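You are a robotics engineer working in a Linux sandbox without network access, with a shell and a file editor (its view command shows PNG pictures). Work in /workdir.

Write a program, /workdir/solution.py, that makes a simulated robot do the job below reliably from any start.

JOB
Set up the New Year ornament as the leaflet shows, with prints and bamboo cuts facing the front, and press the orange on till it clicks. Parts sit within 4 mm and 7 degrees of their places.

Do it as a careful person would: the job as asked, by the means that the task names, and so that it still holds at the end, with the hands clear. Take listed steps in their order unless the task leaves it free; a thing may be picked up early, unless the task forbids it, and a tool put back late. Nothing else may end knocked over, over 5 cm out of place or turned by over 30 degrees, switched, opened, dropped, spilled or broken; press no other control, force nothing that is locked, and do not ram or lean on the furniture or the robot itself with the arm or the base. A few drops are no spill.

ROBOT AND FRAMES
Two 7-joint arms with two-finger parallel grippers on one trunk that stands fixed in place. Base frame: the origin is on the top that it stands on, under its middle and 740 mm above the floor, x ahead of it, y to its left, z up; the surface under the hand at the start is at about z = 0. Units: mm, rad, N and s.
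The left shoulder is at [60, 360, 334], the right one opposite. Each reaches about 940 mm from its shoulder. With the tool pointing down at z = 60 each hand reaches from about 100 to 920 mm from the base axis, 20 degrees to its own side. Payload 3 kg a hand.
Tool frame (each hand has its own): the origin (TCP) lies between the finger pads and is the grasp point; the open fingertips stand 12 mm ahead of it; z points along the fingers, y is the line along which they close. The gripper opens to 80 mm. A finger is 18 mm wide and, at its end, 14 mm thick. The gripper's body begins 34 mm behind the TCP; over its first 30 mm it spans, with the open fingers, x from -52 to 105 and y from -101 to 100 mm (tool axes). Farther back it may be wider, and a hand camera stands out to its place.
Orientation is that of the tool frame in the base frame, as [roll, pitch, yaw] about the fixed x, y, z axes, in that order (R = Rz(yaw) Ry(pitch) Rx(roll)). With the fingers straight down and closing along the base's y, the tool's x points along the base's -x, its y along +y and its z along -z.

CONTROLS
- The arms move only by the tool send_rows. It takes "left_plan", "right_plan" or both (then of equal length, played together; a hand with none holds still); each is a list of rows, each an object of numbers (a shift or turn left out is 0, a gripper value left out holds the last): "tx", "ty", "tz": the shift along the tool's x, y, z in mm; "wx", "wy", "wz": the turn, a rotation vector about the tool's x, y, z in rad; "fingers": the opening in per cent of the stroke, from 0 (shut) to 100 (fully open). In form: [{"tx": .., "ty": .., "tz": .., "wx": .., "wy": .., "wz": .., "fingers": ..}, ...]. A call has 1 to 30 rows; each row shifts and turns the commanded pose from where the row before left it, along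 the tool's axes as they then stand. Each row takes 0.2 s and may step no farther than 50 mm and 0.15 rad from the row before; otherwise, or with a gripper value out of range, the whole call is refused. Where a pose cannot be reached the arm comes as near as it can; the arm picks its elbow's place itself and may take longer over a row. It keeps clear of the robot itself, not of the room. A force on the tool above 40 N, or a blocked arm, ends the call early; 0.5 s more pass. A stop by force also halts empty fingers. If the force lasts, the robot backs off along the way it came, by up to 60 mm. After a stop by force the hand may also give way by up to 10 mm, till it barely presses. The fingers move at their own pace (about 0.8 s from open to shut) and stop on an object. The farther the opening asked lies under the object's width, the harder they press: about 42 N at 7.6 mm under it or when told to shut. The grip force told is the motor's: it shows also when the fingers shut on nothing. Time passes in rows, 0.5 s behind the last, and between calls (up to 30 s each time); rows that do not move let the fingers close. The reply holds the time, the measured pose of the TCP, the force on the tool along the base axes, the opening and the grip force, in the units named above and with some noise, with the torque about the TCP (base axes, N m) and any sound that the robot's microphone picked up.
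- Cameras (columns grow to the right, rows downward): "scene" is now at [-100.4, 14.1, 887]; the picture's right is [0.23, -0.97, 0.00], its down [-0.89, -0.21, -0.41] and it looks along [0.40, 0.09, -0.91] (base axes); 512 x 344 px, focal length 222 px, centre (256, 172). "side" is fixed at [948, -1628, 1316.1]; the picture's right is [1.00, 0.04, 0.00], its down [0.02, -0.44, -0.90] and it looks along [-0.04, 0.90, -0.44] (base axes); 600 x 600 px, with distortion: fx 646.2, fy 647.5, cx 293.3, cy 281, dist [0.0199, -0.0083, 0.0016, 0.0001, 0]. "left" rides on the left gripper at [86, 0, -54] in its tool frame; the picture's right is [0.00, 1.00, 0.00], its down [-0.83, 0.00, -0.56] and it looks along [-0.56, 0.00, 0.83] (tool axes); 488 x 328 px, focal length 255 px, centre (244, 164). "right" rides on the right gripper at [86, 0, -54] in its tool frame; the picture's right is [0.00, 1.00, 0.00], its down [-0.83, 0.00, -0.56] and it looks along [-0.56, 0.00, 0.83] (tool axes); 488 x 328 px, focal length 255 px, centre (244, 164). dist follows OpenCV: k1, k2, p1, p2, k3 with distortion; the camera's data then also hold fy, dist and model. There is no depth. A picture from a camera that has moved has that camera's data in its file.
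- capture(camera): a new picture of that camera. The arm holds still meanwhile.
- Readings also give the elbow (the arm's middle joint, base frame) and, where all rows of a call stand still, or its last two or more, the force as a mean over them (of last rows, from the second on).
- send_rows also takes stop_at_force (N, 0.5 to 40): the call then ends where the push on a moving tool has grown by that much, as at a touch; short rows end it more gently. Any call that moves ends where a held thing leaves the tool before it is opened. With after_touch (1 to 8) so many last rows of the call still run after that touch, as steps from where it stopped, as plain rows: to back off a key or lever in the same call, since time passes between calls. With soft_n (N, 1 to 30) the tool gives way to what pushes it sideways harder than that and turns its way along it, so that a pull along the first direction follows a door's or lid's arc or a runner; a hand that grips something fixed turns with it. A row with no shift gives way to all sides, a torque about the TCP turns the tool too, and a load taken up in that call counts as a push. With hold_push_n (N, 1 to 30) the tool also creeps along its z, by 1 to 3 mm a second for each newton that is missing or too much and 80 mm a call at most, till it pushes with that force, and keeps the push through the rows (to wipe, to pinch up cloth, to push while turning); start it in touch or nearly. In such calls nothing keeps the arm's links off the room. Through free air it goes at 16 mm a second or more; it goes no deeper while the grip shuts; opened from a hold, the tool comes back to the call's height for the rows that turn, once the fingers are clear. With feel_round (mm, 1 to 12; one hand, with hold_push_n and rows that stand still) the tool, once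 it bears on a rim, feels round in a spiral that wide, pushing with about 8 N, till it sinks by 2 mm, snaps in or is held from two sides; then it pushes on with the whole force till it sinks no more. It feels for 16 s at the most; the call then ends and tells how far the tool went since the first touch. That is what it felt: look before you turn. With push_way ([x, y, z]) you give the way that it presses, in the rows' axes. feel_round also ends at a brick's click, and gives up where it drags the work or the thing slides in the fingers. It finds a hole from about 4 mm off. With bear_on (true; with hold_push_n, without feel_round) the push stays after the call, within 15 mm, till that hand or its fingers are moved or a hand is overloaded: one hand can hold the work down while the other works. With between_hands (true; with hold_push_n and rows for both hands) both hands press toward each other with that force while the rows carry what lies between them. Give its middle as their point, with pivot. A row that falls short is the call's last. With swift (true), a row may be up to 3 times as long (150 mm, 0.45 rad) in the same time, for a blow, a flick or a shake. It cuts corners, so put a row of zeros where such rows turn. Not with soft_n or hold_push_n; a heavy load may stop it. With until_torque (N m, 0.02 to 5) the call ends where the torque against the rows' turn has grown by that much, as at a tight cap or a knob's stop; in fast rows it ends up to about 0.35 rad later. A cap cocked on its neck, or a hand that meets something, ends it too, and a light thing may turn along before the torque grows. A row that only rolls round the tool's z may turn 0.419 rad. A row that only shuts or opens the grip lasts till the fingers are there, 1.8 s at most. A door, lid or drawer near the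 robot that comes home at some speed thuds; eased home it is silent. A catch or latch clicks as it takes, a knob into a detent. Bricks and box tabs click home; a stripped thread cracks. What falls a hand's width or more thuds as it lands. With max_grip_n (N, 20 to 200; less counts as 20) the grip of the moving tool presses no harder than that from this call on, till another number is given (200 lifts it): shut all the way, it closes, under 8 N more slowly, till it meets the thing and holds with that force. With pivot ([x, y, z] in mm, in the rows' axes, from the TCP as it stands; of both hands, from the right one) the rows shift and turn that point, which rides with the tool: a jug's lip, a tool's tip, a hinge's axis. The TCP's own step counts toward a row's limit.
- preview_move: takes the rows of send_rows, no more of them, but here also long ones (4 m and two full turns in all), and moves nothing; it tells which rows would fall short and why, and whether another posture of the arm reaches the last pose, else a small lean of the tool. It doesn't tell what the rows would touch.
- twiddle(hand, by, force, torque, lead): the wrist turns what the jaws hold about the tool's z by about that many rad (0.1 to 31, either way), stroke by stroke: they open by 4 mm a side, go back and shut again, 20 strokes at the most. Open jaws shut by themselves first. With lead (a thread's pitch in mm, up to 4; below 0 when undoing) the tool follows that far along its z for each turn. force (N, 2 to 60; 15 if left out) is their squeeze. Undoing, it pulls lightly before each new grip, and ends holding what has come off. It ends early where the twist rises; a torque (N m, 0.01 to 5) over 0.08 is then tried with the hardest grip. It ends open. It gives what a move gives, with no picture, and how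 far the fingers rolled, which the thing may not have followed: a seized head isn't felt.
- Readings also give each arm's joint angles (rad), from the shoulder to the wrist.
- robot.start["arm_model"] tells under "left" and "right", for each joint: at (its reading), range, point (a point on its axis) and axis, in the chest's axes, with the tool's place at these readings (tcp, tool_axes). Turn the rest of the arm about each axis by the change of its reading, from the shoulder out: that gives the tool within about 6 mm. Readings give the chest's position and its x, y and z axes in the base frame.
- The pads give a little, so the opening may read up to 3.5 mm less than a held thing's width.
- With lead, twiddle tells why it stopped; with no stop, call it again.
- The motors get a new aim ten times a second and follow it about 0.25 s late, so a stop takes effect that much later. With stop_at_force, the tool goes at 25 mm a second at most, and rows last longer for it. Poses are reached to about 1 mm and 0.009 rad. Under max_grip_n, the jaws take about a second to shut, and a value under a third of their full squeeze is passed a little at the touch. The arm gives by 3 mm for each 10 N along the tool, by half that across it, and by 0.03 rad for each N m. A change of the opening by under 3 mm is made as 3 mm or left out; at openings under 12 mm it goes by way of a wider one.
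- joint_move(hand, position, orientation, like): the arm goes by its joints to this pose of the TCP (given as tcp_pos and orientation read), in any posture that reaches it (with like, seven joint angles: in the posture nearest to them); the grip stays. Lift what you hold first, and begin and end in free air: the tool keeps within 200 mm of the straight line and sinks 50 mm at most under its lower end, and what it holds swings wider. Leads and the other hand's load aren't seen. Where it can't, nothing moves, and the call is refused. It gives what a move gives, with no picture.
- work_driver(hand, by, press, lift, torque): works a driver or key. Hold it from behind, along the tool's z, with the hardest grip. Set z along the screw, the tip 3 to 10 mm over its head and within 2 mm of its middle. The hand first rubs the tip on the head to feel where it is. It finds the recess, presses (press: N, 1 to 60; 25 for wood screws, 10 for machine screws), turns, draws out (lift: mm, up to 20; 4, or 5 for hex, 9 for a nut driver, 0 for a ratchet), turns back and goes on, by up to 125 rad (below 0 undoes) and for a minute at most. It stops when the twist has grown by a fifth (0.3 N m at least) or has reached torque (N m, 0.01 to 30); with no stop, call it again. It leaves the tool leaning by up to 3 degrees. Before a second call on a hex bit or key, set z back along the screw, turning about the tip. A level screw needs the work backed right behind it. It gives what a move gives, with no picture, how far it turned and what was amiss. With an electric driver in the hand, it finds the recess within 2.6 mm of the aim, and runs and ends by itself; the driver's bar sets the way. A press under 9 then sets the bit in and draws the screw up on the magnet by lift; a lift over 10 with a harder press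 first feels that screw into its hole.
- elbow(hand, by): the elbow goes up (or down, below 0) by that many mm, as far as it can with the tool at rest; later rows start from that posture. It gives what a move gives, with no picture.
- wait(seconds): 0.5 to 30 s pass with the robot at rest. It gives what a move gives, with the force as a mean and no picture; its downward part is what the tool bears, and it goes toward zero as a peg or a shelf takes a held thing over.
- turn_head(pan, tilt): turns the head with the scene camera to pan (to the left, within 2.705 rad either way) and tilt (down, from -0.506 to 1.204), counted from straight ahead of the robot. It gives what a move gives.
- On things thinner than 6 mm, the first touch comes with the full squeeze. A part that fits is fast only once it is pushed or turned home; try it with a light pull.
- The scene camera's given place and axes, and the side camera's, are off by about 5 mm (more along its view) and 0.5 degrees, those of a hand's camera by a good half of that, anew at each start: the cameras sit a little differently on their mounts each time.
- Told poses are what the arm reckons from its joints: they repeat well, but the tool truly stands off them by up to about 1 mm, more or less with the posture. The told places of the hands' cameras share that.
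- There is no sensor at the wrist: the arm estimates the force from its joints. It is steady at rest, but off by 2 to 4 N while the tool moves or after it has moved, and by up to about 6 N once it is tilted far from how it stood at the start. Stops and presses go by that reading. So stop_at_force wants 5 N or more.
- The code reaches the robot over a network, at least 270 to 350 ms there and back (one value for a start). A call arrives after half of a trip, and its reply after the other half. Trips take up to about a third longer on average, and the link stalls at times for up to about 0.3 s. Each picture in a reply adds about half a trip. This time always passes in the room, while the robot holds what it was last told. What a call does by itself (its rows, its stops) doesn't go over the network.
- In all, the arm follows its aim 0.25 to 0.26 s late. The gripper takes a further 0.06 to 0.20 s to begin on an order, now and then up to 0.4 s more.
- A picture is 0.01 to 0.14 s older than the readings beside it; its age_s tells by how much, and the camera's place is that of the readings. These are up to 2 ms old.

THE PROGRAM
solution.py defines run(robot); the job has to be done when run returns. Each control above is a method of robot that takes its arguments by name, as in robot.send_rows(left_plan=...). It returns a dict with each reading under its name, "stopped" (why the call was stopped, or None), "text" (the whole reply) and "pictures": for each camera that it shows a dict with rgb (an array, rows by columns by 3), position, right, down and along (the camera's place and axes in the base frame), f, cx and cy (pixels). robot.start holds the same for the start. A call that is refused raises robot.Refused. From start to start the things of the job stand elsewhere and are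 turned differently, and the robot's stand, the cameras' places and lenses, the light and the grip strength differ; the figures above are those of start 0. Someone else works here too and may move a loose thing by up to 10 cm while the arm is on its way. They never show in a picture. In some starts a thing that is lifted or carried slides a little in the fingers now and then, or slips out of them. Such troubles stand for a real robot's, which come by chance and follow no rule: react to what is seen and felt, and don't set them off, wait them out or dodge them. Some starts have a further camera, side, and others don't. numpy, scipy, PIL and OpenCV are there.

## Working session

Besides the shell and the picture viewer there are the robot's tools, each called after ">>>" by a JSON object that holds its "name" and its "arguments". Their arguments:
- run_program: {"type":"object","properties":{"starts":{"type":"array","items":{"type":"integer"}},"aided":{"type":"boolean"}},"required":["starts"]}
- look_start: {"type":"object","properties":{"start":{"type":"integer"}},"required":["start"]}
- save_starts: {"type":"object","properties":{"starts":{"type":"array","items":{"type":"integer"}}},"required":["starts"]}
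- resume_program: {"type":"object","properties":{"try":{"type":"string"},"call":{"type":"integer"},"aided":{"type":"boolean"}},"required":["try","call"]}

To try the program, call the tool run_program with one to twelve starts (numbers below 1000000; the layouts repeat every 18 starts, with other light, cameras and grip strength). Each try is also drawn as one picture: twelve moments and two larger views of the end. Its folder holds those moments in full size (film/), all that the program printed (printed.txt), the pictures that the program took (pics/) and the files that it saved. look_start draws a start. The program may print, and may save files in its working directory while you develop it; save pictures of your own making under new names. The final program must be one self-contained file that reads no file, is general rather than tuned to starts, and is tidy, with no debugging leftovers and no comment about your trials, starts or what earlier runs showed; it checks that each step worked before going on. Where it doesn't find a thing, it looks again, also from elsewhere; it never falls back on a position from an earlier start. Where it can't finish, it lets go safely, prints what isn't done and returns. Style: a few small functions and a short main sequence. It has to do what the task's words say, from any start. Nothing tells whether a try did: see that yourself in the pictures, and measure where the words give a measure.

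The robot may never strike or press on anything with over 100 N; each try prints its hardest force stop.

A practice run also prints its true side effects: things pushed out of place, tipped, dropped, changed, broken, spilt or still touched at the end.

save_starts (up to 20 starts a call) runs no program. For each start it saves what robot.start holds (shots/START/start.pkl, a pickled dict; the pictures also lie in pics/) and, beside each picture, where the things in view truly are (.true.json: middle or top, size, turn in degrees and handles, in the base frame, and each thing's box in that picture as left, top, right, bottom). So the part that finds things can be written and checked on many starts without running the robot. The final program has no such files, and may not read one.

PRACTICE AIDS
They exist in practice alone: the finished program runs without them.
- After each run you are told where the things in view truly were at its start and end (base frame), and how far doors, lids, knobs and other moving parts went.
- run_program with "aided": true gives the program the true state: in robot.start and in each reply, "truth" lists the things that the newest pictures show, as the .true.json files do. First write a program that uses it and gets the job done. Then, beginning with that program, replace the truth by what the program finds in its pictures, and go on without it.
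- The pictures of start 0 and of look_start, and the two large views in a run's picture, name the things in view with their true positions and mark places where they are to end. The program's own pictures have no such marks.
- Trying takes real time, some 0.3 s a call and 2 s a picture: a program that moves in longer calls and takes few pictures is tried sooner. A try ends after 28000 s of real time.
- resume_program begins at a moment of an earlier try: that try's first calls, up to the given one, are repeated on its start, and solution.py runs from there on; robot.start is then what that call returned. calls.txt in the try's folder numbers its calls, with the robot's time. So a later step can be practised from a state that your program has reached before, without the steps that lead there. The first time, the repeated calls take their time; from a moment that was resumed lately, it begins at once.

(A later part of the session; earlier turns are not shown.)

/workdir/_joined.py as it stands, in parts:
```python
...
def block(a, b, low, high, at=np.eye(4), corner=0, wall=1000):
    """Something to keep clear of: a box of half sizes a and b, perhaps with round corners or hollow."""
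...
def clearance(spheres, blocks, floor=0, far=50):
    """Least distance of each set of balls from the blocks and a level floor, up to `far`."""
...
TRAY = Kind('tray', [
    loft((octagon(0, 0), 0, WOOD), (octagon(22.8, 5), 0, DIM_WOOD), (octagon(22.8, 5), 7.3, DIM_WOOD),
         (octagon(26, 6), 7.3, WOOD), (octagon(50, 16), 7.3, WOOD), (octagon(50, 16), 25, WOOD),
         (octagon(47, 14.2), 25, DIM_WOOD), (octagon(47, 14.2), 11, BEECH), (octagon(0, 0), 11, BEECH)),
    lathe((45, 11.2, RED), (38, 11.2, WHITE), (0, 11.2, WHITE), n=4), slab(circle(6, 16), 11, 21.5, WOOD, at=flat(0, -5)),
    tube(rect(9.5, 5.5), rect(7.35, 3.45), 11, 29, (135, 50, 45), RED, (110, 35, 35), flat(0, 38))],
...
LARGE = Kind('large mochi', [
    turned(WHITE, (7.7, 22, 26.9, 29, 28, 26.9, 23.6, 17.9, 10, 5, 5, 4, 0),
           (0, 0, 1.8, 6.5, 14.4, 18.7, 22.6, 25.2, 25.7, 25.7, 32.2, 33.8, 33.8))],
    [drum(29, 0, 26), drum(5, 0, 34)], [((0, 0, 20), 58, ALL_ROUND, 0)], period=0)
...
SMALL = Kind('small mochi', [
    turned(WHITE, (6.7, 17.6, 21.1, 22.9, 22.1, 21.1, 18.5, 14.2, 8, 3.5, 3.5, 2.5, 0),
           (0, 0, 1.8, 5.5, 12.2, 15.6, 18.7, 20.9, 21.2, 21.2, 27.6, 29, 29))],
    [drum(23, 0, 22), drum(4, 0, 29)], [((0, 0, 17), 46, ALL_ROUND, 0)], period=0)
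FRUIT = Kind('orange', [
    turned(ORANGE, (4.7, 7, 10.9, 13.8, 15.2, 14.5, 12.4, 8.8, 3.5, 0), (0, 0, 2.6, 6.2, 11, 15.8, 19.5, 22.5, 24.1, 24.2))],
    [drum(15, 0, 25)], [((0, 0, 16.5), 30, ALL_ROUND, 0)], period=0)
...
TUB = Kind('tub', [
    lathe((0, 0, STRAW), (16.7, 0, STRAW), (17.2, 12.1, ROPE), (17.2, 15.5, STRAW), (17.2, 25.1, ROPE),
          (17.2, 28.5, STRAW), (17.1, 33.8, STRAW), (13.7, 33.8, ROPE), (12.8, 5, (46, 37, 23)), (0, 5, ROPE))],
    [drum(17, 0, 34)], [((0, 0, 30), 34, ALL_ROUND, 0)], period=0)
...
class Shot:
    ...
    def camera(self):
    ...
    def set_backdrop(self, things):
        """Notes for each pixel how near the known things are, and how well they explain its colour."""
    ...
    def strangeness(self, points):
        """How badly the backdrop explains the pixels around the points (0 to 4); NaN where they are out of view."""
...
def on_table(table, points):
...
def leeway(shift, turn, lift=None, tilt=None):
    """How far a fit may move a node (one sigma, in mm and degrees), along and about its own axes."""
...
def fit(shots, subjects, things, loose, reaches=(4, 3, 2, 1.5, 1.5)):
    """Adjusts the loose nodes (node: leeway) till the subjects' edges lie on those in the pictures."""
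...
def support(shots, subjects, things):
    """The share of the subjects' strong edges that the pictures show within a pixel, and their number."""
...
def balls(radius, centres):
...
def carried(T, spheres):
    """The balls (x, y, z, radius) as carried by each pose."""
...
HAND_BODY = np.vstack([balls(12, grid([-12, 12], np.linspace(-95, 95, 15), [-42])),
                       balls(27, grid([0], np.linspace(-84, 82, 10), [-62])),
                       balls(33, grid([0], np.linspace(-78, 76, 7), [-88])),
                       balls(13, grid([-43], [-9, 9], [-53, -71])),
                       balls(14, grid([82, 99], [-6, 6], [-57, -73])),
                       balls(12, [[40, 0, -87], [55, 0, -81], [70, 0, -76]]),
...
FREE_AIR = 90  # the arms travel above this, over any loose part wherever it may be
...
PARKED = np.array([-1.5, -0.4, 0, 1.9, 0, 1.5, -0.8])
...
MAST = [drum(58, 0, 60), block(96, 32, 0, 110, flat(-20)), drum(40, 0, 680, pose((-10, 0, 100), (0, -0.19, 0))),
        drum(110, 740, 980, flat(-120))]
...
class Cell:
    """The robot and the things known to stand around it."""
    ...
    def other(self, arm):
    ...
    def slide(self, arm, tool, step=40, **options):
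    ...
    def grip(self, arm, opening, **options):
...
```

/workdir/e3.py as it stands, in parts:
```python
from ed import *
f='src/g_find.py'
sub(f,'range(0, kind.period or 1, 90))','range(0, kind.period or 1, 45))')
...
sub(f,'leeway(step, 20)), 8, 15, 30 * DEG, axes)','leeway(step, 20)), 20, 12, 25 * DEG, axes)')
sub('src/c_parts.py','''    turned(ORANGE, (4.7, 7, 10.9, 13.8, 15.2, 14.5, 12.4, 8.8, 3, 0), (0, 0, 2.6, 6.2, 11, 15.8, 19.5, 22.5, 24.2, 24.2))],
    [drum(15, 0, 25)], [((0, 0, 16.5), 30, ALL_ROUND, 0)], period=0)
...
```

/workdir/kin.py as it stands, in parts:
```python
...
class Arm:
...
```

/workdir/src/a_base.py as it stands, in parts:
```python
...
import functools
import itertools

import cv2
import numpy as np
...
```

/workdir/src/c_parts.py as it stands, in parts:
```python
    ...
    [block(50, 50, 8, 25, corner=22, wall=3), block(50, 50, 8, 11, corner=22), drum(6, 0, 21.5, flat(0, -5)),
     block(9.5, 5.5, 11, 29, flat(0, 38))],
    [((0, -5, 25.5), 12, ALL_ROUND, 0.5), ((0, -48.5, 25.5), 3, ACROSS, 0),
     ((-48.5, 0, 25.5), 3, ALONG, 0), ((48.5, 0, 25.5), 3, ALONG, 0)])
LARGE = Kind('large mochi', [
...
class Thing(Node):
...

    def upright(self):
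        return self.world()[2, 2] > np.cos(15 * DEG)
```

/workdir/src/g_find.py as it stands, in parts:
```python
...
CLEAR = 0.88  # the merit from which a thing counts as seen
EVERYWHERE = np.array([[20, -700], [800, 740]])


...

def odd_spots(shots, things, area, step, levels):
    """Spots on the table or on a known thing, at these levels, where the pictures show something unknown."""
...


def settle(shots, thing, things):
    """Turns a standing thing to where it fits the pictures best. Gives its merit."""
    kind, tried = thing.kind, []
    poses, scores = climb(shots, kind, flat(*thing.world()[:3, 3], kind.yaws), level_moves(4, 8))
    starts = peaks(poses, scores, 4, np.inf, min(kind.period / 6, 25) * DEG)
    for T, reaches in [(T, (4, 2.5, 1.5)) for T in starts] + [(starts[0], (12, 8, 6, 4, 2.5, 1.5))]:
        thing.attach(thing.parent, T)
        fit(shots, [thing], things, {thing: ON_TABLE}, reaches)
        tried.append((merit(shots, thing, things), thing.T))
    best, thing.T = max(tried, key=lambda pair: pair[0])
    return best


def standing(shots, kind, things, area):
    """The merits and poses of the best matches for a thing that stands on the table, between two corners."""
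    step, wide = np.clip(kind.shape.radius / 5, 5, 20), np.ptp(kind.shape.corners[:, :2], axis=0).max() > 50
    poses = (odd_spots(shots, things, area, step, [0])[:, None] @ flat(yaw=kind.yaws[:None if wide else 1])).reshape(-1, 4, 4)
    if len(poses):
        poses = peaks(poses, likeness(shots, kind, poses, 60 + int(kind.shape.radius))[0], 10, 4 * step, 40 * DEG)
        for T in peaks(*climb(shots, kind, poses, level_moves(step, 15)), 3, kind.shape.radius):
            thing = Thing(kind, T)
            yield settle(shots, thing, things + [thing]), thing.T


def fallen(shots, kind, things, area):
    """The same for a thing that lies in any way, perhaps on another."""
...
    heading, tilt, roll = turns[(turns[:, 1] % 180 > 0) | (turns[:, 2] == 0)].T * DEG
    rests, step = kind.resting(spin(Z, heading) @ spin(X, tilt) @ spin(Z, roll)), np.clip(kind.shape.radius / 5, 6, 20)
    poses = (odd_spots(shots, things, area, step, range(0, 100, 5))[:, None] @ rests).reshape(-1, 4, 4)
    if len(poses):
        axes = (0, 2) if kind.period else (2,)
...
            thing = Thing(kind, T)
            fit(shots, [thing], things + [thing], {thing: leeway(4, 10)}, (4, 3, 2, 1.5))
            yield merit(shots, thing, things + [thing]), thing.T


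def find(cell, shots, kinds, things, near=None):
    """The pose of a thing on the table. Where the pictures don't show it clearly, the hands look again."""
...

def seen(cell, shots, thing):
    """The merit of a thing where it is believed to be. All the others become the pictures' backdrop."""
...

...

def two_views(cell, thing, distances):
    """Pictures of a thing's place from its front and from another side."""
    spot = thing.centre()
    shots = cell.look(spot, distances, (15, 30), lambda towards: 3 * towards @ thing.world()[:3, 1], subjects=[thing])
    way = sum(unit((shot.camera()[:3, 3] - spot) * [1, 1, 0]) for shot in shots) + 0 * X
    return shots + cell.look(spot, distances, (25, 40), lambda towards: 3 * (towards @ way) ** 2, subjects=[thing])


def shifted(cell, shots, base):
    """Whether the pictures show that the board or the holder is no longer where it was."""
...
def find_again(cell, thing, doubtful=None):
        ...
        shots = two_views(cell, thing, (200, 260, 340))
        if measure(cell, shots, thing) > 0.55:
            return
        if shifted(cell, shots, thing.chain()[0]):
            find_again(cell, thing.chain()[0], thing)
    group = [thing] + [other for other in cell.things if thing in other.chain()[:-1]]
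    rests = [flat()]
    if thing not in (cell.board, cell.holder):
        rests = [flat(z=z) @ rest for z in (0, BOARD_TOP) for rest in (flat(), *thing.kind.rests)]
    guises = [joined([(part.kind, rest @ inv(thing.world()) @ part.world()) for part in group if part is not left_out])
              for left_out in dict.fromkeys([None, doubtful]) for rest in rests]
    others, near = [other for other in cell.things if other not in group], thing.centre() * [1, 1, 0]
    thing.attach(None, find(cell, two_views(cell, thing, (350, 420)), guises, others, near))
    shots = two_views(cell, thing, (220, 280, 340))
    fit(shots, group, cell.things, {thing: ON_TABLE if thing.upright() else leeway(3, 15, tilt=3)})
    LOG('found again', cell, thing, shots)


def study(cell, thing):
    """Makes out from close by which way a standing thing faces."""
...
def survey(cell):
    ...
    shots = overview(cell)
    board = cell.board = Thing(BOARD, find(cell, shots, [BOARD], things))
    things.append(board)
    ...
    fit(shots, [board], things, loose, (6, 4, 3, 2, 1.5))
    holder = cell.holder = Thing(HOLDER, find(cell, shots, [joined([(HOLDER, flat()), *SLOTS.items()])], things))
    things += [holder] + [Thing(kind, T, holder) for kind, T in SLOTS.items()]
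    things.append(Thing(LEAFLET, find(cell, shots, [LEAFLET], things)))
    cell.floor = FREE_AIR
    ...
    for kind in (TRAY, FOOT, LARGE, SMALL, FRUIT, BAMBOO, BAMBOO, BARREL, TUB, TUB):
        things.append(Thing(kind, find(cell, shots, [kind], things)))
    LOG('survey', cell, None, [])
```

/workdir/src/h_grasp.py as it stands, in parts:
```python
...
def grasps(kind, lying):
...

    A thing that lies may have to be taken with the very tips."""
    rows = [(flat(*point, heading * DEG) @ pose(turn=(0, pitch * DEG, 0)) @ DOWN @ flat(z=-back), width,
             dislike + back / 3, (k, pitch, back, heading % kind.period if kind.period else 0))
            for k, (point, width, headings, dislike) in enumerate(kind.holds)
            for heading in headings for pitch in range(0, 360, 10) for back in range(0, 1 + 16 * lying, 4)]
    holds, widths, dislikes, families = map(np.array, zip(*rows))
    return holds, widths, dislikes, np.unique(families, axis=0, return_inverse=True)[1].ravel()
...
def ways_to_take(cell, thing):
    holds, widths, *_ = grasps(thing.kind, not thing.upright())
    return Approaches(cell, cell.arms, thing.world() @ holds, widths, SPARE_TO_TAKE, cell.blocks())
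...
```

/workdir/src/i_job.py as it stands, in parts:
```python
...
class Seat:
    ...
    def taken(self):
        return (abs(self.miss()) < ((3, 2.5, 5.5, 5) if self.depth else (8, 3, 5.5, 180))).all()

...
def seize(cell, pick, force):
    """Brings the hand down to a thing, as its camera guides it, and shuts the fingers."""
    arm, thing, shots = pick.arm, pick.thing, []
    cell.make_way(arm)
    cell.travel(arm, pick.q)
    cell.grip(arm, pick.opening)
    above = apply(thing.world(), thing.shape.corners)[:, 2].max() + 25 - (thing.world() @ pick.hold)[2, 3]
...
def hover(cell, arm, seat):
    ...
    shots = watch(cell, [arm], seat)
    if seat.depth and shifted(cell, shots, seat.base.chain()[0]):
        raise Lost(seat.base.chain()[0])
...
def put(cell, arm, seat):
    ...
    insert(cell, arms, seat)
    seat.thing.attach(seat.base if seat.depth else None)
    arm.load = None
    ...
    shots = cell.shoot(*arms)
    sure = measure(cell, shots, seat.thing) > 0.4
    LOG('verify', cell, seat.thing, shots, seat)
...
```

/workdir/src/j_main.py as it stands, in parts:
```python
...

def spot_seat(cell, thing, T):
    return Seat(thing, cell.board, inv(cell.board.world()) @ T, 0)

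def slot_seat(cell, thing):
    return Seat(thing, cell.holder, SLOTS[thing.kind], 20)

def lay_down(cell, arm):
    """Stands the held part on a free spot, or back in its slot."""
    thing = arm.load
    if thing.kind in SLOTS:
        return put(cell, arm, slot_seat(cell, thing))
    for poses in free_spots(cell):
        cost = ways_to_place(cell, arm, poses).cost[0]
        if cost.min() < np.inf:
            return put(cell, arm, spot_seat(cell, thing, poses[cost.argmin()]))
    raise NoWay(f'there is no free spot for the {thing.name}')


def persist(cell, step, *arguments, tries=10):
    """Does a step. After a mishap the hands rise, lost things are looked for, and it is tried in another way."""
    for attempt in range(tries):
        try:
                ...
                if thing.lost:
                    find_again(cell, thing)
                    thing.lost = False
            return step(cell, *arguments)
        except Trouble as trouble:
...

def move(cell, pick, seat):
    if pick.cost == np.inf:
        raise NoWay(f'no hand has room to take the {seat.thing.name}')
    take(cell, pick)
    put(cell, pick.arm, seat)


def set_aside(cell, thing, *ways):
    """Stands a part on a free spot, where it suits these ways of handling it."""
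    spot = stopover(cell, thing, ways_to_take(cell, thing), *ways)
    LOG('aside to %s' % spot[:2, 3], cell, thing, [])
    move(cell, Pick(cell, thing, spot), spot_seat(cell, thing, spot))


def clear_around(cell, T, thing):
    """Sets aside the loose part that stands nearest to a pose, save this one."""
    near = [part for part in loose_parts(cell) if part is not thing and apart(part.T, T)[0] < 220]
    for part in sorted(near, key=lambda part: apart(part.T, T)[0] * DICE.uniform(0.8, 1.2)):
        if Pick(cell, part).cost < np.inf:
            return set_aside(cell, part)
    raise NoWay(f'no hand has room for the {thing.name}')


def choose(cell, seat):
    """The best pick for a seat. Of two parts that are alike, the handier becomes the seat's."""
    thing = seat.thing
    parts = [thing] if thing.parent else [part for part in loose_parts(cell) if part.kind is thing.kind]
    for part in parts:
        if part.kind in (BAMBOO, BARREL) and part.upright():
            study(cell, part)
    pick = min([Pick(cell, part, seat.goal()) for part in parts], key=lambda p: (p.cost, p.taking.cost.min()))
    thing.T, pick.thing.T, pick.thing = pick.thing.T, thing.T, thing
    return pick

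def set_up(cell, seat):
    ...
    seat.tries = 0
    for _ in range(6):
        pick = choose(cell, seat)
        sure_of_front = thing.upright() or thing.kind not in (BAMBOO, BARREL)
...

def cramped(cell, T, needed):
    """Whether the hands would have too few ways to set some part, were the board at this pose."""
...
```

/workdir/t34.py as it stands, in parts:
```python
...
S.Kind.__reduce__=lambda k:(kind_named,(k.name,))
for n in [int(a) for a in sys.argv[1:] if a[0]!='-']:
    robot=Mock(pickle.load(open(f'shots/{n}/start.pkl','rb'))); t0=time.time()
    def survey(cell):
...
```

```bash
cd /workdir && cat > e4.py <<'E'
from ed import *
f='src/g_find.py'
between(f,'def settle(','def seen(','''def settle(shots, thing, things):
    """Turns a standing thing to where it fits the pictures best. Gives its merit."""
    kind, tried = thing.kind, []
    poses, scores = climb(shots, kind, flat(*thing.world()[:3, 3], kind.yaws), level_moves(4, 8))
    starts = peaks(poses, scores, 4, np.inf, min(kind.period / 6, 25) * DEG)
    for T, reaches in [(T, (4, 2.5, 1.5)) for T in starts] + [(starts[0], (12, 8, 6, 4, 2.5, 1.5))]:
        thing.attach(thing.parent, T)
        fit(shots, [thing], things, {thing: ON_TABLE}, reaches)
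        tried.append((merit(shots, thing, things), thing.T))
    best, thing.T = max(tried, key=FIRST)
    return best


def standing(shots, kind, things, area):
    """Matches, each with its merit, for a thing that stands on the table between two corners."""
    step, wide = np.clip(kind.shape.radius / 5, 5, 20), np.ptp(kind.shape.corners[:, :2], axis=0).max() > 50
    poses = odd_spots(shots, things, area, step, [0], flat(yaw=kind.yaws[:None if wide else 1]))
    if len(poses):
        poses = peaks(poses, likeness(shots, kind, poses, 60 + int(kind.shape.radius))[0], 10, 4 * step, 40 * DEG)
        for T in peaks(*climb(shots, kind, poses, level_moves(step, 15)), 3, kind.shape.radius):
            match = Thing(kind, T)
            yield settle(shots, match, things + [match]), match


def fallen(shots, kind, things, area):
    """The same for a thing that lies in any way, perhaps on another. The foot is alike from both ends."""
    turns = grid(range(0, 360, 20), range(0, 91 if kind is FOOT else 181, 45), range(0, kind.period or 1, 45))
    heading, tilt, roll = turns[(turns[:, 1] % 180 > 0) | (turns[:, 2] == 0)].T * DEG
    rests, step = kind.resting(spin(Z, heading) @ spin(X, tilt) @ spin(Z, roll)), np.clip(kind.shape.radius / 5, 6, 20)
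    poses, axes = odd_spots(shots, things, area, step, range(0, 120, 5), rests), (0, 2) if kind.period else (2,)
    if len(poses):
        poses = peaks(poses, likeness(shots, kind, poses, 120)[0], 80, 3 * step, 35 * DEG, axes)
        for T in peaks(*climb(shots, kind, poses, leeway(step, 20)), 20, 12, 25 * DEG, axes):
            match = Thing(kind, T)
            fit(shots, [match], things + [match], {match: leeway(4, 10)}, (4, 3, 2, 1.5))
            yield merit(shots, match, things + [match]), match


def matches(shots, searches, things, area):
    """What the searches (way, kind) find besides the known things."""
    for shot in shots:
        shot.set_backdrop(things)
    for search, kind in searches if shots else ():
        yield from search(shots, kind, things, area)


def evidence(shots, match, things):
    """How much of the pictures a match explains, with some favour for one that stands."""
    trial = Thing(match.kind, match.T)
    fit(shots, [trial], things + [trial], {trial: leeway(1, 0.1)}, (2.5, 1.5))
    share, count = support(shots, [trial], things + [trial])
    amount = count * (1.5 * share - 0.5) + likeness(shots, trial.kind, trial.T[None])[0, 0] / 20
    return amount + 0.18 * abs(amount) * match.standing()


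def two_views(cell, thing, distances):
    """Pictures of a thing's place from its front and from another side."""
    spot = thing.centre()
    shots = cell.look(spot, distances, (15, 30), lambda towards: 3 * towards @ thing.world()[:3, 1], subjects=[thing])
    way = sum(unit((shot.camera()[:3, 3] - spot) * [1, 1, 0]) for shot in shots) + 0 * X
    return shots + cell.look(spot, distances, (25, 40), lambda towards: 3 * (towards @ way) ** 2, subjects=[thing])


def examine(cell, match, searches, things):
    """Looks at a match from close by. Gives the merit of what it turns out to be, and that."""
    shots = two_views(cell, match, (220, 280, 340, 450))
    found = list(matches(shots, searches, things, match.centre()[:2] + [[-50], [50]]))
    score, match = max(found, key=lambda pair: evidence(shots, pair[1], things), default=(0, match))
    LOG('examine %s %.2f %s' % (match.name, score, match.T[:3, 2:].T.ravel()), cell, None, None)
    return score, match


def find(cell, shots, searches, things, near=None):
    """The pose of a thing. What is not clear or may have fallen is examined, and the hands look elsewhere.

    The longer nothing better turns up, the less will do."""
    name, examined = searches[0][1].name, []
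    needed = {LEAFLET.name: 0.6, BOARD.name: 0.75, HOLDER.name: 0.8}.get(name, CLEAR)
    spots = grid((220, 500), (-450, -150, 150, 450), [0])
    if near is not None:
        spots = [near, *sorted(spots, key=lambda spot: norm(spot - near))]
    for looks, spot in enumerate([*spots, *spots]):
        doubtful = []
        for score, match in matches(shots, searches, things, EVERYWHERE):
            if score > 1 and near is None:
                return match.T
            if score > needed - 0.4 and all(norm(match.centre() - other.centre()) > 40 for _, other in examined):
                doubtful.append((score, match))
        if doubtful:
            score, match = max(doubtful, key=FIRST)
            LOG('find %s %.2f %s' % (name, score, match.T[:3, 2:].T.ravel()), cell, None, None)
            if score > needed and near is None:
                return match.T
            examined.append(examine(cell, match, searches, things))
        if examined and max(examined, key=FIRST)[0] > max(needed - 0.03 * looks, needed - 0.35):
            return max(examined, key=FIRST)[1].T
        way = unit(np.r_[DICE.normal(size=2), 0])
        shots = shots[-2:] + cell.look(spot, (400, 470), (15, 30), lambda towards: 3 * towards @ way)
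    raise Trouble(f'the {name} is nowhere to be seen')


''')
between(f,'def two_views(cell, thing, distances):\n    """Pictures of a thing\'s place from its front and from another side."""\n    spot = thing.centre()\n    shots = cell.look(spot, distances, (15, 30), lambda towards: 3 * towards @ thing.world()[:3, 1], subjects=[thing])\n    way = sum(unit((shot.camera()[:3, 3] - spot) * [1, 1, 0]) for shot in shots) + 0 * X\n    return shots + cell.look(spot, distances, (25, 40), lambda towards: 3 * (towards @ way) ** 2, subjects=[thing])\n\n\ndef shifted','def shifted','')
between(f,'    group = [thing] + [other','def study(','''    group = [thing] + [other for other in cell.things if thing in other.chain()[:-1]]
    guises = [joined([(part.kind, inv(thing.world()) @ part.world()) for part in group if part is not left_out])
              for left_out in dict.fromkeys([None, doubtful])]
    searches = list(itertools.product([standing] if thing in (cell.board, cell.holder) else [standing, fallen], guises))
    others, near = [other for other in cell.things if other not in group], thing.centre() * [1, 1, 0]
    thing.attach(None, find(cell, two_views(cell, thing, (350, 420)), searches, others, near))
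    LOG('found again', cell, thing, [])


''')
between(f,'def odd_spots(','def settle(','''def odd_spots(shots, things, area, step, levels, rests):
    """Each of the rests on each spot where the pictures show something unknown, on the table or a known thing."""
    spots = grid(*(np.arange(low, high, step) for low, high in area.T), np.add(levels, 8))
    spots = spots[(np.nansum([shot.strangeness(spots) - 0.8 for shot in shots], 0) > 0) & on_table(shots[0].table, spots)]
    blocks = MAST + [b for thing in things for b in thing.blocks()]
    borne = clearance(balls(0, spots - 10 * Z)[:, None], blocks) < 0
    spots = spots[borne & (clearance(balls(5, spots)[:, None], blocks, -np.inf) >= 0)]
    return (flat(*(spots - 8 * Z).T)[:, None] @ rests).reshape(-1, 4, 4)


''')
sub(f,"EVERYWHERE = np.array([[20, -700], [800, 740]])","EVERYWHERE = np.array([[20, -700], [800, 740]])\nFIRST = operator.itemgetter(0)")
sub('src/a_base.py','import itertools\n','import itertools\nimport operator\n')
sub(f,"find(cell, shots, [BOARD], things)","find(cell, shots, [(standing, BOARD)], things)")
sub(f,"    holder = cell.holder = Thing(HOLDER, find(cell, shots, [joined([(HOLDER, flat()), *SLOTS.items()])], things))","    filled = joined([(HOLDER, flat()), *SLOTS.items()])\n    holder = cell.holder = Thing(HOLDER, find(cell, shots, [(standing, filled)], things))")
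sub(f,"[LEAFLET], things","[(standing, LEAFLET)], things"); sub(f,"find(cell, shots, [kind], things)","find(cell, shots, [(standing, kind)], things)")
f='src/c_parts.py'
sub(f,'''    def upright(self):
        return self.world()[2, 2] > np.cos(15 * DEG)''','''    def standing(self):
        """Whether it is in its place or upright on the table."""
        return bool(self.parent) or self.T[2, 2] > np.cos(4 * DEG) and self.T[2, 3] < 4''')
sub(f,'''     block(9.5, 5.5, 11, 29, flat(0, 38))],
    [((0, -5, 25.5), 12, ALL_ROUND, 0.5), ((0, -48.5, 25.5), 3, ACROSS, 0),
     ((-48.5, 0, 25.5), 3, ALONG, 0), ((48.5, 0, 25.5), 3, ALONG, 0)])''','''     block(9.5, 5.5, 11, 29, flat(0, 38)), block(22.8, 22.8, 0, 8, corner=8)],
    [((0, -5, 25.5), 12, ALL_ROUND, 0.5), ((0, -48.5, 25.5), 3, ACROSS, 0), ((-48.5, 0, 25.5), 3, ALONG, 0),
     ((48.5, 0, 25.5), 3, ALONG, 0), ((0, 0, -2), 45.6, ACROSS + ALONG, 10)])''')
f='src/h_grasp.py'
for _ in range(4): sub(f,'not thing.upright()','not thing.standing()')
sub(f,'''    A thing that lies may have to be taken with the very tips."""
    rows = [(flat(*point, heading * DEG) @ pose(turn=(0, pitch * DEG, 0)) @ DOWN @ flat(z=-back), width,
             dislike + back / 3, (k, pitch, back, heading % kind.period if kind.period else 0))
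            for k, (point, width, headings, dislike) in enumerate(kind.holds)
            for heading in headings for pitch in range(0, 360, 10) for back in range(0, 1 + 16 * lying, 4)]
''','''    A thing that lies may have to be taken with the very tips, and so that the hand can set it upright."""
    rows = [(flat(*point, heading * DEG) @ pose(turn=(0, pitch * DEG, 0)) @ DOWN @ flat(z=-back), width,
             dislike + back / 3 + lying * max(abs(pitch - 10) - 40, 0) / 2,
             (k, pitch, back, heading % kind.period if kind.period else 0))
            for k, (point, width, headings, dislike) in enumerate(kind.holds)
            for heading in headings for pitch in range(-170, 190, 10) for back in range(0, 1 + 16 * lying, 4)]
''')
f='src/i_job.py'
sub(f,'if thing.upright() else','if thing.standing() else')
sub(f,"((3, 2.5, 5.5, 5) if self.depth else (8, 3, 5.5, 180))","(3, 2.5, 5.5, 5)")
sub(f,"if seat.depth and shifted","if shifted"); sub(f,"seat.thing.attach(seat.base if seat.depth else None)","seat.thing.attach(seat.base)")
sub(f,"seat.thing) > 0.4","seat.thing) > 0.5")
open('/workdir/src/i_job.py','a').write('''

def set_down(cell, arm, T):
    """Lowers the held part onto the table, lets go, and looks where it has come to rest."""
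    thing = arm.load
    cell.make_way(arm)
    q, opening = plan_place(cell, arm, T)
    cell.travel(arm, q)
    LOG('set down at %s tilt %.0f' % (T[:3, 3], np.arccos(T[2, 2]) / DEG), cell, thing, [])
    if not cell.slide(arm, flat(z=16) @ T @ inv(thing.T), stop_at_force=BUMP):
        cell.slide(arm, flat(z=-2) @ T @ inv(thing.T), step=1.3, stop_at_force=TOUCH)
    thing.attach(None)
    arm.load, thing.lost = None, True
    cell.grip(arm, opening)
    cell.rise(arm)
    find_again(cell, thing)
''')
sub('src/g_find.py','''        if measure(cell, shots, thing) > 0.55:
            return
''','''        if measure(cell, shots, thing) > 0.55:
            thing.lost = False
            return
''')
sub('src/g_find.py',"    LOG('found again'","    thing.lost = False\n    LOG('found again'")
f='src/j_main.py'
between(f,'def spot_seat(','def slot_seat(','')
between(f,'def lay_down(','def persist(','''def lay_down(cell, arm):
    """Sets the held part on a free spot, as upright as the hand can. What cannot stand goes back in its slot."""
    thing, spots = arm.load, free_spots(cell)
    if thing.kind in (SCREEN, FAN):
        return put(cell, arm, slot_seat(cell, thing))
    tilt, drop = grid(range(-120, 121, 5), (0, 9, 18)).T
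    rests = flat(z=drop) @ thing.kind.resting(spin(thing.T[1, :3], tilt * DEG))
    for rest, poses in itertools.product(rests[np.argsort(abs(tilt) + drop)], spots):
        costs = [ways_to_place(cell, arm, T[None]).cost.min() for T in poses @ rest]
        if min(costs) < np.inf:
            return set_down(cell, arm, poses[np.argmin(costs)] @ rest)
    raise NoWay(f'there is no free spot for the {thing.name}')


''')
sub(f,'''                    find_again(cell, thing)
                    thing.lost = False
''','''                    find_again(cell, thing)
''')
between(f,'def move(','def choose(','''def move(cell, pick, seat):
    take(cell, pick)
    put(cell, pick.arm, seat)


def set_aside(cell, thing):
    """Picks a loose part up and stands it on a free spot. Where the hands have no room for it, a neighbour goes."""
    pick = Pick(cell, thing)
    if pick.cost == np.inf:
        return clear_around(cell, thing.world(), thing)
    take(cell, pick)
    lay_down(cell, pick.arm)


def restand(cell, thing, pick):
    """Stands a part where it can be taken in a way that also suits its seat."""
    spot = stopover(cell, thing, pick.taking, pick.leaving)
    LOG('aside to %s' % spot[:2, 3], cell, thing, [])
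    pick = Pick(cell, thing, spot)
    take(cell, pick)
    set_down(cell, pick.arm, spot)


def clear_around(cell, T, thing):
    """Sets aside the loose part that stands nearest to a pose, save this one."""
    near = [part for part in loose_parts(cell) if part is not thing and apart(part.T, T)[0] < 220]
    for part in sorted(near, key=lambda part: apart(part.T, T)[0] * DICE.uniform(0.8, 1.2)):
        if Pick(cell, part).cost < np.inf:
            return set_aside(cell, part)
    raise NoWay(f'no hand has room for the {thing.name}')


''')
sub(f,"if part.kind in (BAMBOO, BARREL) and part.upright():","if part.kind in (BAMBOO, BARREL, PLAQUE) and not part.parent:")
between(f,'    for _ in range(6):\n        pick = choose','def cramped(','''    for _ in range(10):
        if down := [part for part in loose_parts(cell) if not part.standing() and part.kind not in (SCREEN, FAN)]:
            set_aside(cell, down[0])
        elif (pick := choose(cell, seat)).cost < np.inf:
            return move(cell, pick, seat)
        elif pick.leaving.cost.min() == np.inf:
            clear_around(cell, seat.goal(), thing)
        elif pick.taking.cost.min() == np.inf or thing.parent is cell.holder:
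            clear_around(cell, thing.world(), thing)
        elif thing.kind in (SCREEN, FAN):
            move(cell, Pick(cell, thing, slot_seat(cell, thing).goal()), slot_seat(cell, thing))
        else:
            restand(cell, thing, pick)
    raise NoWay(f'no hand has room for the {thing.name}')


''')
sub('src/i_job.py','''    arm, thing, shots = pick.arm, pick.thing, []
''','''    arm, thing, shots = pick.arm, pick.thing, []
    if pick.cost == np.inf:
        raise NoWay(f'no hand has room to take the {thing.name}')
''')
E
python e4.py && export OMP_NUM_THREADS=1 OPENBLAS_NUM_THREADS=1 && cat > t67.py <<'E'
from lib import *
for p in (-60,-30,0,30,60):
    T=flat(0,0,20)@pose(turn=(0,p*DEG,0))@DOWN
    print(p,clearance(carried(T[None],HAND_BODY),[]), apply(T,np.array([86,0,-54.])))
E
python t67.py
```

```text
-60 [-51.24] [-89.77   0.   -27.48]
-30 [5.86] [-101.48    0.     23.77]
0 [50.] [-86.   0.  74.]
30 [31.4] [-47.48   0.   109.77]
60 [-3.74] [  3.77   0.   121.48]
```

```bash
cd /workdir && sed -i 's/^for n in \[int/for n in [] if __name__!="__main__" else [int/' t34.py && cat > t68.py <<'E'
from t34 import *
R=np.random.default_rng(int(sys.argv[1]))
CASES=[(LARGE,151,0),(SMALL,147,0),(FRUIT,180,0),(FRUIT,42,0),(TUB,180,0),(TUB,90,0),(BARREL,180,None),(BARREL,86,None),(BAMBOO,91,None),(FOOT,90,0),(TRAY,177,0),(TRAY,90,0),(TRAY,90,90),(TRAY,90,180),(TRAY,7,None),(PLAQUE,90,0),(PLAQUE,90,180),(PLAQUE,90,90),(PLAQUE,180,0),(FAN,90,0),(FAN,90,180)]
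def rest_after(k,t):
    if k in(LARGE,SMALL): return 0 if t<78 else 149
    if k is FRUIT: return 0 if t<88 else 180
    if k is TRAY: return 0 if t<83 else 90 if t<100 else 177
    edge={BAMBOO:14,PLAQUE:5}.get(k,42); return 0 if t<edge else 90 if t<180-edge else 180
def topple(cell,thing,*a):
    T=thing.world(); t=np.arccos(np.clip(T[2,2],-1,1))/DEG; low=apply(T,thing.shape.corners)[:,2].min(); new=rest_after(thing.kind,t); trail.append('%.0f^%.0f'%(t,low))
    ax=unit(np.cross(Z,T[:3,2])+1e-9*X); thing.T=flat(*thing.centre()[:2])@thing.kind.resting(spin(ax,(new-t)*DEG)@T[:3,:3]); thing.lost=False
S.find_again=topple
for k,t,roll in CASES:
    if len(sys.argv)>3 and k.name not in sys.argv[3]: continue
    out=[]
    for rep in range(int(sys.argv[2])):
        n=R.integers(18); robot=Mock(pickle.load(open(f'shots/{n}/start.pkl','rb'))); cell=robot.cell=Cell(robot); t0=time.time()
        cell.things=true_things(LAY[n]); cell.floor=FREE_AIR; cell.board,cell.holder=[[x for x in cell.things if x.kind is kk][0] for kk in(BOARD,HOLDER)]
        for x in cell.things:
            if x.kind in SLOTS: x.attach(cell.holder)
        for a in cell.arms: cell.hop(a,PARKED)
        seats=leaflet_steps(cell.things); i=[s.thing.kind for s in seats].index(k); seat=seats[i]; thing=seat.thing
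        for s in seats[:i]: s.thing.attach(s.base,s.goal())
        while True:
            u=R.uniform(); c=thing.centre()*u+(1-u)*seat.goal()[:3,3]+R.normal(0,50,3)
            T=flat(*c[:2],0,R.uniform(0,7))@k.resting(spin(X,t*DEG)@spin(Z,R.uniform(0,7) if roll is None else roll*DEG))
            if clearance(carried(T,balls(1,k.shape.dots[:200]))[None],cell.blocks([thing])+cell.body,-np.inf)[0]>0 and c[0]>30: break
        thing.attach(None,T); trail=[]
        try: persist(cell,set_up,seat,tries=3); ok='ok'
        except Trouble as e: ok='FAIL(%s L%d gap %.0f)'%(e,n,clearance(carried(thing.world(),balls(0,k.shape.dots[:200]))[None],cell.blocks([thing]),-np.inf)[0])
        out.append('%s %s %.0fs'%(','.join(trail),ok,time.time()-t0))
    print(k.name,t,roll,' | '.join(out),flush=True)
E
export OMP_NUM_THREADS=1 OPENBLAS_NUM_THREADS=1; (timeout 570 python t68.py 1 4 "large mochi,small mochi,orange,tub,barrel" > o1.txt 2>&1 &); timeout 570 python t68.py 2 4 "bamboo,foot,tray,plaque,fan" > o2.txt 2>&1; grep -v -E "^Trying|TROUBLE|aside" o1.txt o2.txt | cut -c1-420
```

```text
o1.txt:large mochi 151 0 55^-2 ok 13s | 60^-2 ok 12s | 105^-2,60^-2 ok 16s | 55^-2 ok 12s
o1.txt:small mochi 147 0 55^-2 ok 9s | 60^-2 ok 9s | 70^-2 ok 8s | 85^-2,55^-2 ok 20s
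o2.txt:bamboo 91 None 0^-2 ok 7s | 0^-2 ok 6s | 30^-2,10^-2 ok 20s | 0^-2 ok 7s
o2.txt:foot 90 0 0^-2 ok 4s | 5^-2 ok 16s | 0^-2 ok 2s | 0^-2 ok 2s
o2.txt:tray 177 0 85^-2,0^-2 ok 20s | 85^-2,0^-2 ok 20s | 85^-2,0^-2 ok 19s | 85^-2,0^-2 ok 19s
o2.txt:tray 90 0 0^-2 ok 6s | 0^-2 ok 10s | 0^-2 ok 7s | 0^-2 ok 11s
o2.txt:tray 90 90 0^-2 ok 7s | 0^-2 ok 7s | 0^-2 ok 8s | 0^-2 ok 7s
o2.txt:tray 90 180 0^-2 ok 6s | 90^-2,90^-2,90^-2,90^-2,90^-2,90^-2,90^-2,90^-2,90^-2,90^-2,90^-2,0^-2 ok 297s | 0^-2 ok 9s | 0^-2 ok 8s
```

```bash
cd /workdir && export OMP_NUM_THREADS=1 OPENBLAS_NUM_THREADS=1; sed -i 's/^S.find_again=topple/S.find_again=topple\nif "-v" in sys.argv: S.LOG=lambda w,cell,t,*a: print("   ",w,t and t.centre(),"%.0fs"%(time.time()-t0),flush=True) if w[:4] in("grip","set ","TROU") else 0/' t68.py; (timeout 100 python t68.py 1 1 "orange" -v > o1.txt 2>&1 &); timeout 100 python t68.py 2 2 "plaque" -v > o2.txt 2>&1; head -30 o1.txt o2.txt | cut -c1-200
```

```text
==> o1.txt <==
    gripped left 30.0 of 30.0 pitch 30 cost 59 [454.61 395.74  12.1 ] 11s
    set down at [446.05 269.52  15.14] tilt 90 [440.01 280.   136.4 ] 14s
    gripped right 30.0 of 30.0 pitch 30 cost 59 [440.01 280.    12.1 ] 23s
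    set down at [446.05 269.52  15.14] tilt 90 [440.02 279.99 136.35] 27s
    gripped right 30.0 of 30.0 pitch 30 cost 59 [440.02 279.99  12.1 ] 38s
    set down at [446.05 269.52  15.14] tilt 90 [440.02 279.99 136.35] 41s

==> o2.txt <==
    gripped right 26.0 of 26.0 pitch 60 cost 20 [299.27 -42.51   2.55] 0s
    set down at [ 280.04 -159.97    0.  ] tilt 0 [ 280. -160.  153.] 1s
    gripped right 26.0 of 26.0 pitch 20 cost 10 [ 280.01 -159.98   33.  ] 2s
    gripped left 26.0 of 26.0 pitch 60 cost 17 [ 326.13 -223.13    2.55] 1s
    set down at [ 360.04 -279.98    0.  ] tilt 0 [ 360.01 -279.99  152.98] 1s
    gripped left 26.0 of 26.0 pitch 20 cost 8 [ 359.98 -280.01   33.  ] 2s
plaque 90 0 0^-2 ok 2s | 0^-2 ok 2s
    gripped left 26.0 of 26.0 pitch 90 cost 30 [ 375.59 -128.37    2.55] 0s
    set down at [ 333.9  -160.      1.06] tilt 25 [ 320.01 -159.99  149.91] 1s
    gripped right 26.0 of 26.0 pitch 60 cost 20 [ 320.02 -159.99    2.55] 2s
    set down at [ 319.95 -160.      0.  ] tilt 0 [ 320.02 -160.02  152.99] 2s
    gripped right 26.0 of 26.0 pitch 20 cost 7 [ 320.   -160.02   33.  ] 3s
    gripped left 26.0 of 26.0 pitch 60 cost 18 [ 358.31 -180.59    2.55] 0s
    set down at [ 279.95 -160.      0.  ] tilt 0 [ 280.01 -159.99  152.99] 1s
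    gripped right 26.0 of 26.0 pitch 20 cost 8 [ 279.98 -159.99   33.  ] 2s
plaque 90 180 25^-2,0^-2 ok 4s | 0^-2 ok 2s
    gripped right 5.0 of 5.0 pitch 50 cost 47 [469.06  11.    13.  ] 0s
    set down at [ 345.88 -105.     11.78] tilt 65 [ 319.99 -119.98  144.83] 2s
    gripped right 5.0 of 5.0 pitch 60 cost 14 [ 319.99 -119.98   13.  ] 3s
    set down at [ 319.98 -119.96    0.  ] tilt 0 [ 319.99 -119.98  153.  ] 3s
    gripped right 26.0 of 26.0 pitch -10 cost 8 [ 320.01 -119.97   33.  ] 5s
    gripped left 5.0 of 5.0 pitch 60 cost 14 [328.22 -90.13  13.  ] 0s
    set down at [ 320.   -199.95    0.  ] tilt 0 [ 319.98 -200.01  153.01] 1s
    gripped left 26.0 of 26.0 pitch 20 cost 6 [ 320.01 -200.01   33.  ] 2s
plaque 90 90 65^-2,0^-2 ok 6s | 0^-2 ok 2s
    gripped left 26.0 of 26.0 pitch 30 cost 60 [ 320.96 -210.02   33.  ] 1s
    set down at [456.24 171.86  13.92] tilt 100 [439.98 200.   126.72] 5s
    gripped left 26.0 of 26.0 pitch 60 cost 18 [439.99 199.97   2.55] 6s
    set down at [440.   199.95   0.  ] tilt 0 [439.98 200.   152.98] 7s
    gripped right 26.0 of 26.0 pitch 20 cost 6 [439.98 200.03  33.  ] 7s
```

```bash
cd /workdir && ls && wc -l src/* && cat build.py && cat dev_log.py
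```

```text
__pycache__
_joined.py
build.py
calib.py
cand_scre.pkl
cand_tray.pkl
crop.py
dev_drop0.py
dev_log.py
dev_probe.py
dev_slip.py
dev_survey.py
devlib.py
dims.py
e1.py
e2.py
e3.py
e4.py
ed.py
kin.py
lay.py
layouts.pkl
leaf.npy
leafviews.pkl
lib.py
m1.py
m2.py
measure.py
mont.py
o1.txt
o2.txt
o32.txt
o60_far_foot.pkl
o60_far_smal.pkl
o60_near_foot.pkl
o60_near_smal.pkl
o63.pkl
old
ortho.py
pics
r1.py
r2.py
r3.py
r4.py
refine.py
routes
runs
shots
show.py
show2.py
solution.py
src
start0
stats.py
t1.py
t10.py
t11.py
t12.py
t13.py
t14.py
t15.py
t16.py
t17.py
t18.py
t19.py
t2.py
t20.py
t21.py
t3.py
t30.py
t31.py
t32.py
t33.py
t34.py
t35.py
t36.py
t37.py
t38.py
t39.py
t4.py
t40.py
t41.py
t42.py
t43.py
t44.py
t45.py
t46.py
t47.py
t48.py
t49.py
t5.py
t50.py
t51.py
t52.py
t53.py
t54.py
t55.py
t56.py
t57.py
t58.py
t59.py
t6.py
t60.py
t61.py
t62.py
t63.py
t64.py
t65.py
t66.py
t67.py
t68.py
t7.py
t8.py
t9.py
  101 src/a_base.py
  124 src/b_shape.py
  175 src/c_parts.py
  235 src/d_vision.py
  102 src/e_arm.py
  265 src/f_motion.py
  299 src/g_find.py
  143 src/h_grasp.py
  200 src/i_job.py
  214 src/j_main.py
 1858 total
"""python build.py [dev.py ...]: joins src/*.py (and any dev files) into solution.py"""
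import glob,sys
parts=[open(f).read().strip('\n') for f in sorted(glob.glob('/workdir/src/*.py'))+sys.argv[1:]]
text='\n\n\n'.join(parts)+'\n'
if len(sys.argv)==1: text=''.join(l for l in text.splitlines(True) if not l.lstrip().startswith('LOG('))
open('/workdir/solution.py','w').write(text)
import pickle,time,traceback
np.set_printoptions(precision=1,suppress=True,linewidth=200)
_NAMES={'lacquer board':'board','offering stand foot':'foot','offering tray':'tray','straw tub':'tub','bamboo bundle':'bamboo','sake barrel':'barrel','gold screen':'screen','red fan':'fan','greeting plaque':'plaque','toy orange':'orange','ornament holder':'holder'}
_S=dict(truth=[],n=0,t0=time.time(),log=open('log.txt','w'),shots=0)
def _p(*a): builtins.print(*a,file=_S['log'],flush=True)
import builtins
def print(*a,**k):
    builtins.print(*a,file=_S['log'],flush=True)
    if not str(a[0]).startswith('Trying'): builtins.print(*a)
def _truth_err(thing):
    T=thing.world(); c=apply(T,thing.shape.middle)
    u=[u for u in _S['truth'] if _NAMES.get(u['name'],u['name'])==thing.name]
    if not u: return ''
    u=min(u,key=lambda u:norm(u['centre']-c)); p=thing.kind.period or 1e-3
    return 'err %s yaw %.0f tilt %.0f/%s'%(c-u['centre'],(yaw_of(T)/DEG-u['yaw']+p/2)%p-p/2,np.arccos(min(T[2,2],1))/DEG,u['tilt'])
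def LOG(what,cell,t,shots,seat=None):
    if shots is None: return _p('       ',what,'c%d'%_S.get('calls',0) if 'TROUBLE' in what else '')
    _S['n']+=1; n=_S['n']; head='%3d c%d t%.0f'%(n,_S.get('calls',0),time.time()-_S['t0'])
    if t is None:
        for t in cell.things: _p(head,what,t.name,t.world()[:3,3],'%.0f'%(yaw_of(t.world())/DEG),_truth_err(t))
        return
    m=''
    if shots:
        m='merit %.2f '%seen(cell,shots,t)+' '.join('%s%.2f/%d'%(s.arm.side[0],*support([s],[t],cell.things)) for s in shots)
        state=dict(what=what,thing=cell.things.index(t),base=cell.things.index(seat.base) if seat else None,things=[(x.name,x.world()) for x in cell.things],truth=_S['truth'],
                   shots=[dict(side=s.arm.side,jpg=cv2.imencode('.png',s.raw)[1],f=s.f,centre=s.centre,stance=s.stance.T,tool=s.tool,mount=s.arm.mount.T,gain=s.arm.gain,balls=s.balls,table=s.table,width=s.width,load=s.arm.load is t) for s in shots])
        pickle.dump(state,open('s%03d.pkl'%n,'wb'))
    arm=[a for a in cell.arms if a.load is t]
    _p(head,t.name,what,m,'miss',seat.miss() if seat else '',_truth_err(t) if shots else '','slip %s'%(twist(t.T@inv(_S.get('held',t.T)))*[1,1,1,57,57,57]) if arm and shots else '')
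    if arm and 'held' not in _S: _S['held']=t.T
    if 'gripped' in what: _S.pop('held',0)
_run,_init,_call=run,Shot.__init__,Cell.call
def _keep(self,arm,picture,*a):
    _init(self,arm,picture,*a); self.raw=picture['rgb']; self.tool=arm.tool; self.width=arm.width
Shot.__init__=_keep
def _logged(self,control,**k):
    h=len(self.heard)
    try: r=_call(self,control,**k)
    except NoWay as e:
        if control=='joint_move':
            arm=self.arms[k['hand']=='right']
            _p('    REFUSED',arm.side,'from',np.round(arm.q,2).tolist(),'to',np.round(k['like'],2).tolist(),'other',np.round(self.other(arm).q,2).tolist(),'room',self.room(arm,np.array(k['like'])),'load',arm.load and arm.load.name,str(e)[-60:])
        raise
    finally: _S['calls']=_S.get('calls',0)+1
    if r: _p('    stopped:',control,r[:90])
    if self.heard[h:]: _p('    heard:',self.heard[h:])
    return r
Cell.call=_logged
def run(robot):
    cap=robot.capture
    def capture(**k):
        r=cap(**k); _S['calls']=_S.get('calls',0)+1
        for t in r.get('truth') or []:
            same=[u for u in _S['truth'] if u['name']==t['name']]
            if len(same)>=(2 if t['name'] in('straw tub','bamboo bundle') else 1) or any(norm(np.subtract(u['centre'],t['centre']))<15 for u in same):
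                seen_now=[x['centre'] for x in r['truth'] if x is not t]
                same=[u for u in same if u['centre'] not in seen_now] or same
                _S['truth'].remove(min(same,key=lambda u:norm(np.subtract(u['centre'],t['centre']))))
            _S['truth']=_S['truth']+[t]
        return r
    robot.capture=capture
    try: _run(robot)
    except Exception:
        _p(traceback.format_exc()); print(traceback.format_exc()[-400:])
```

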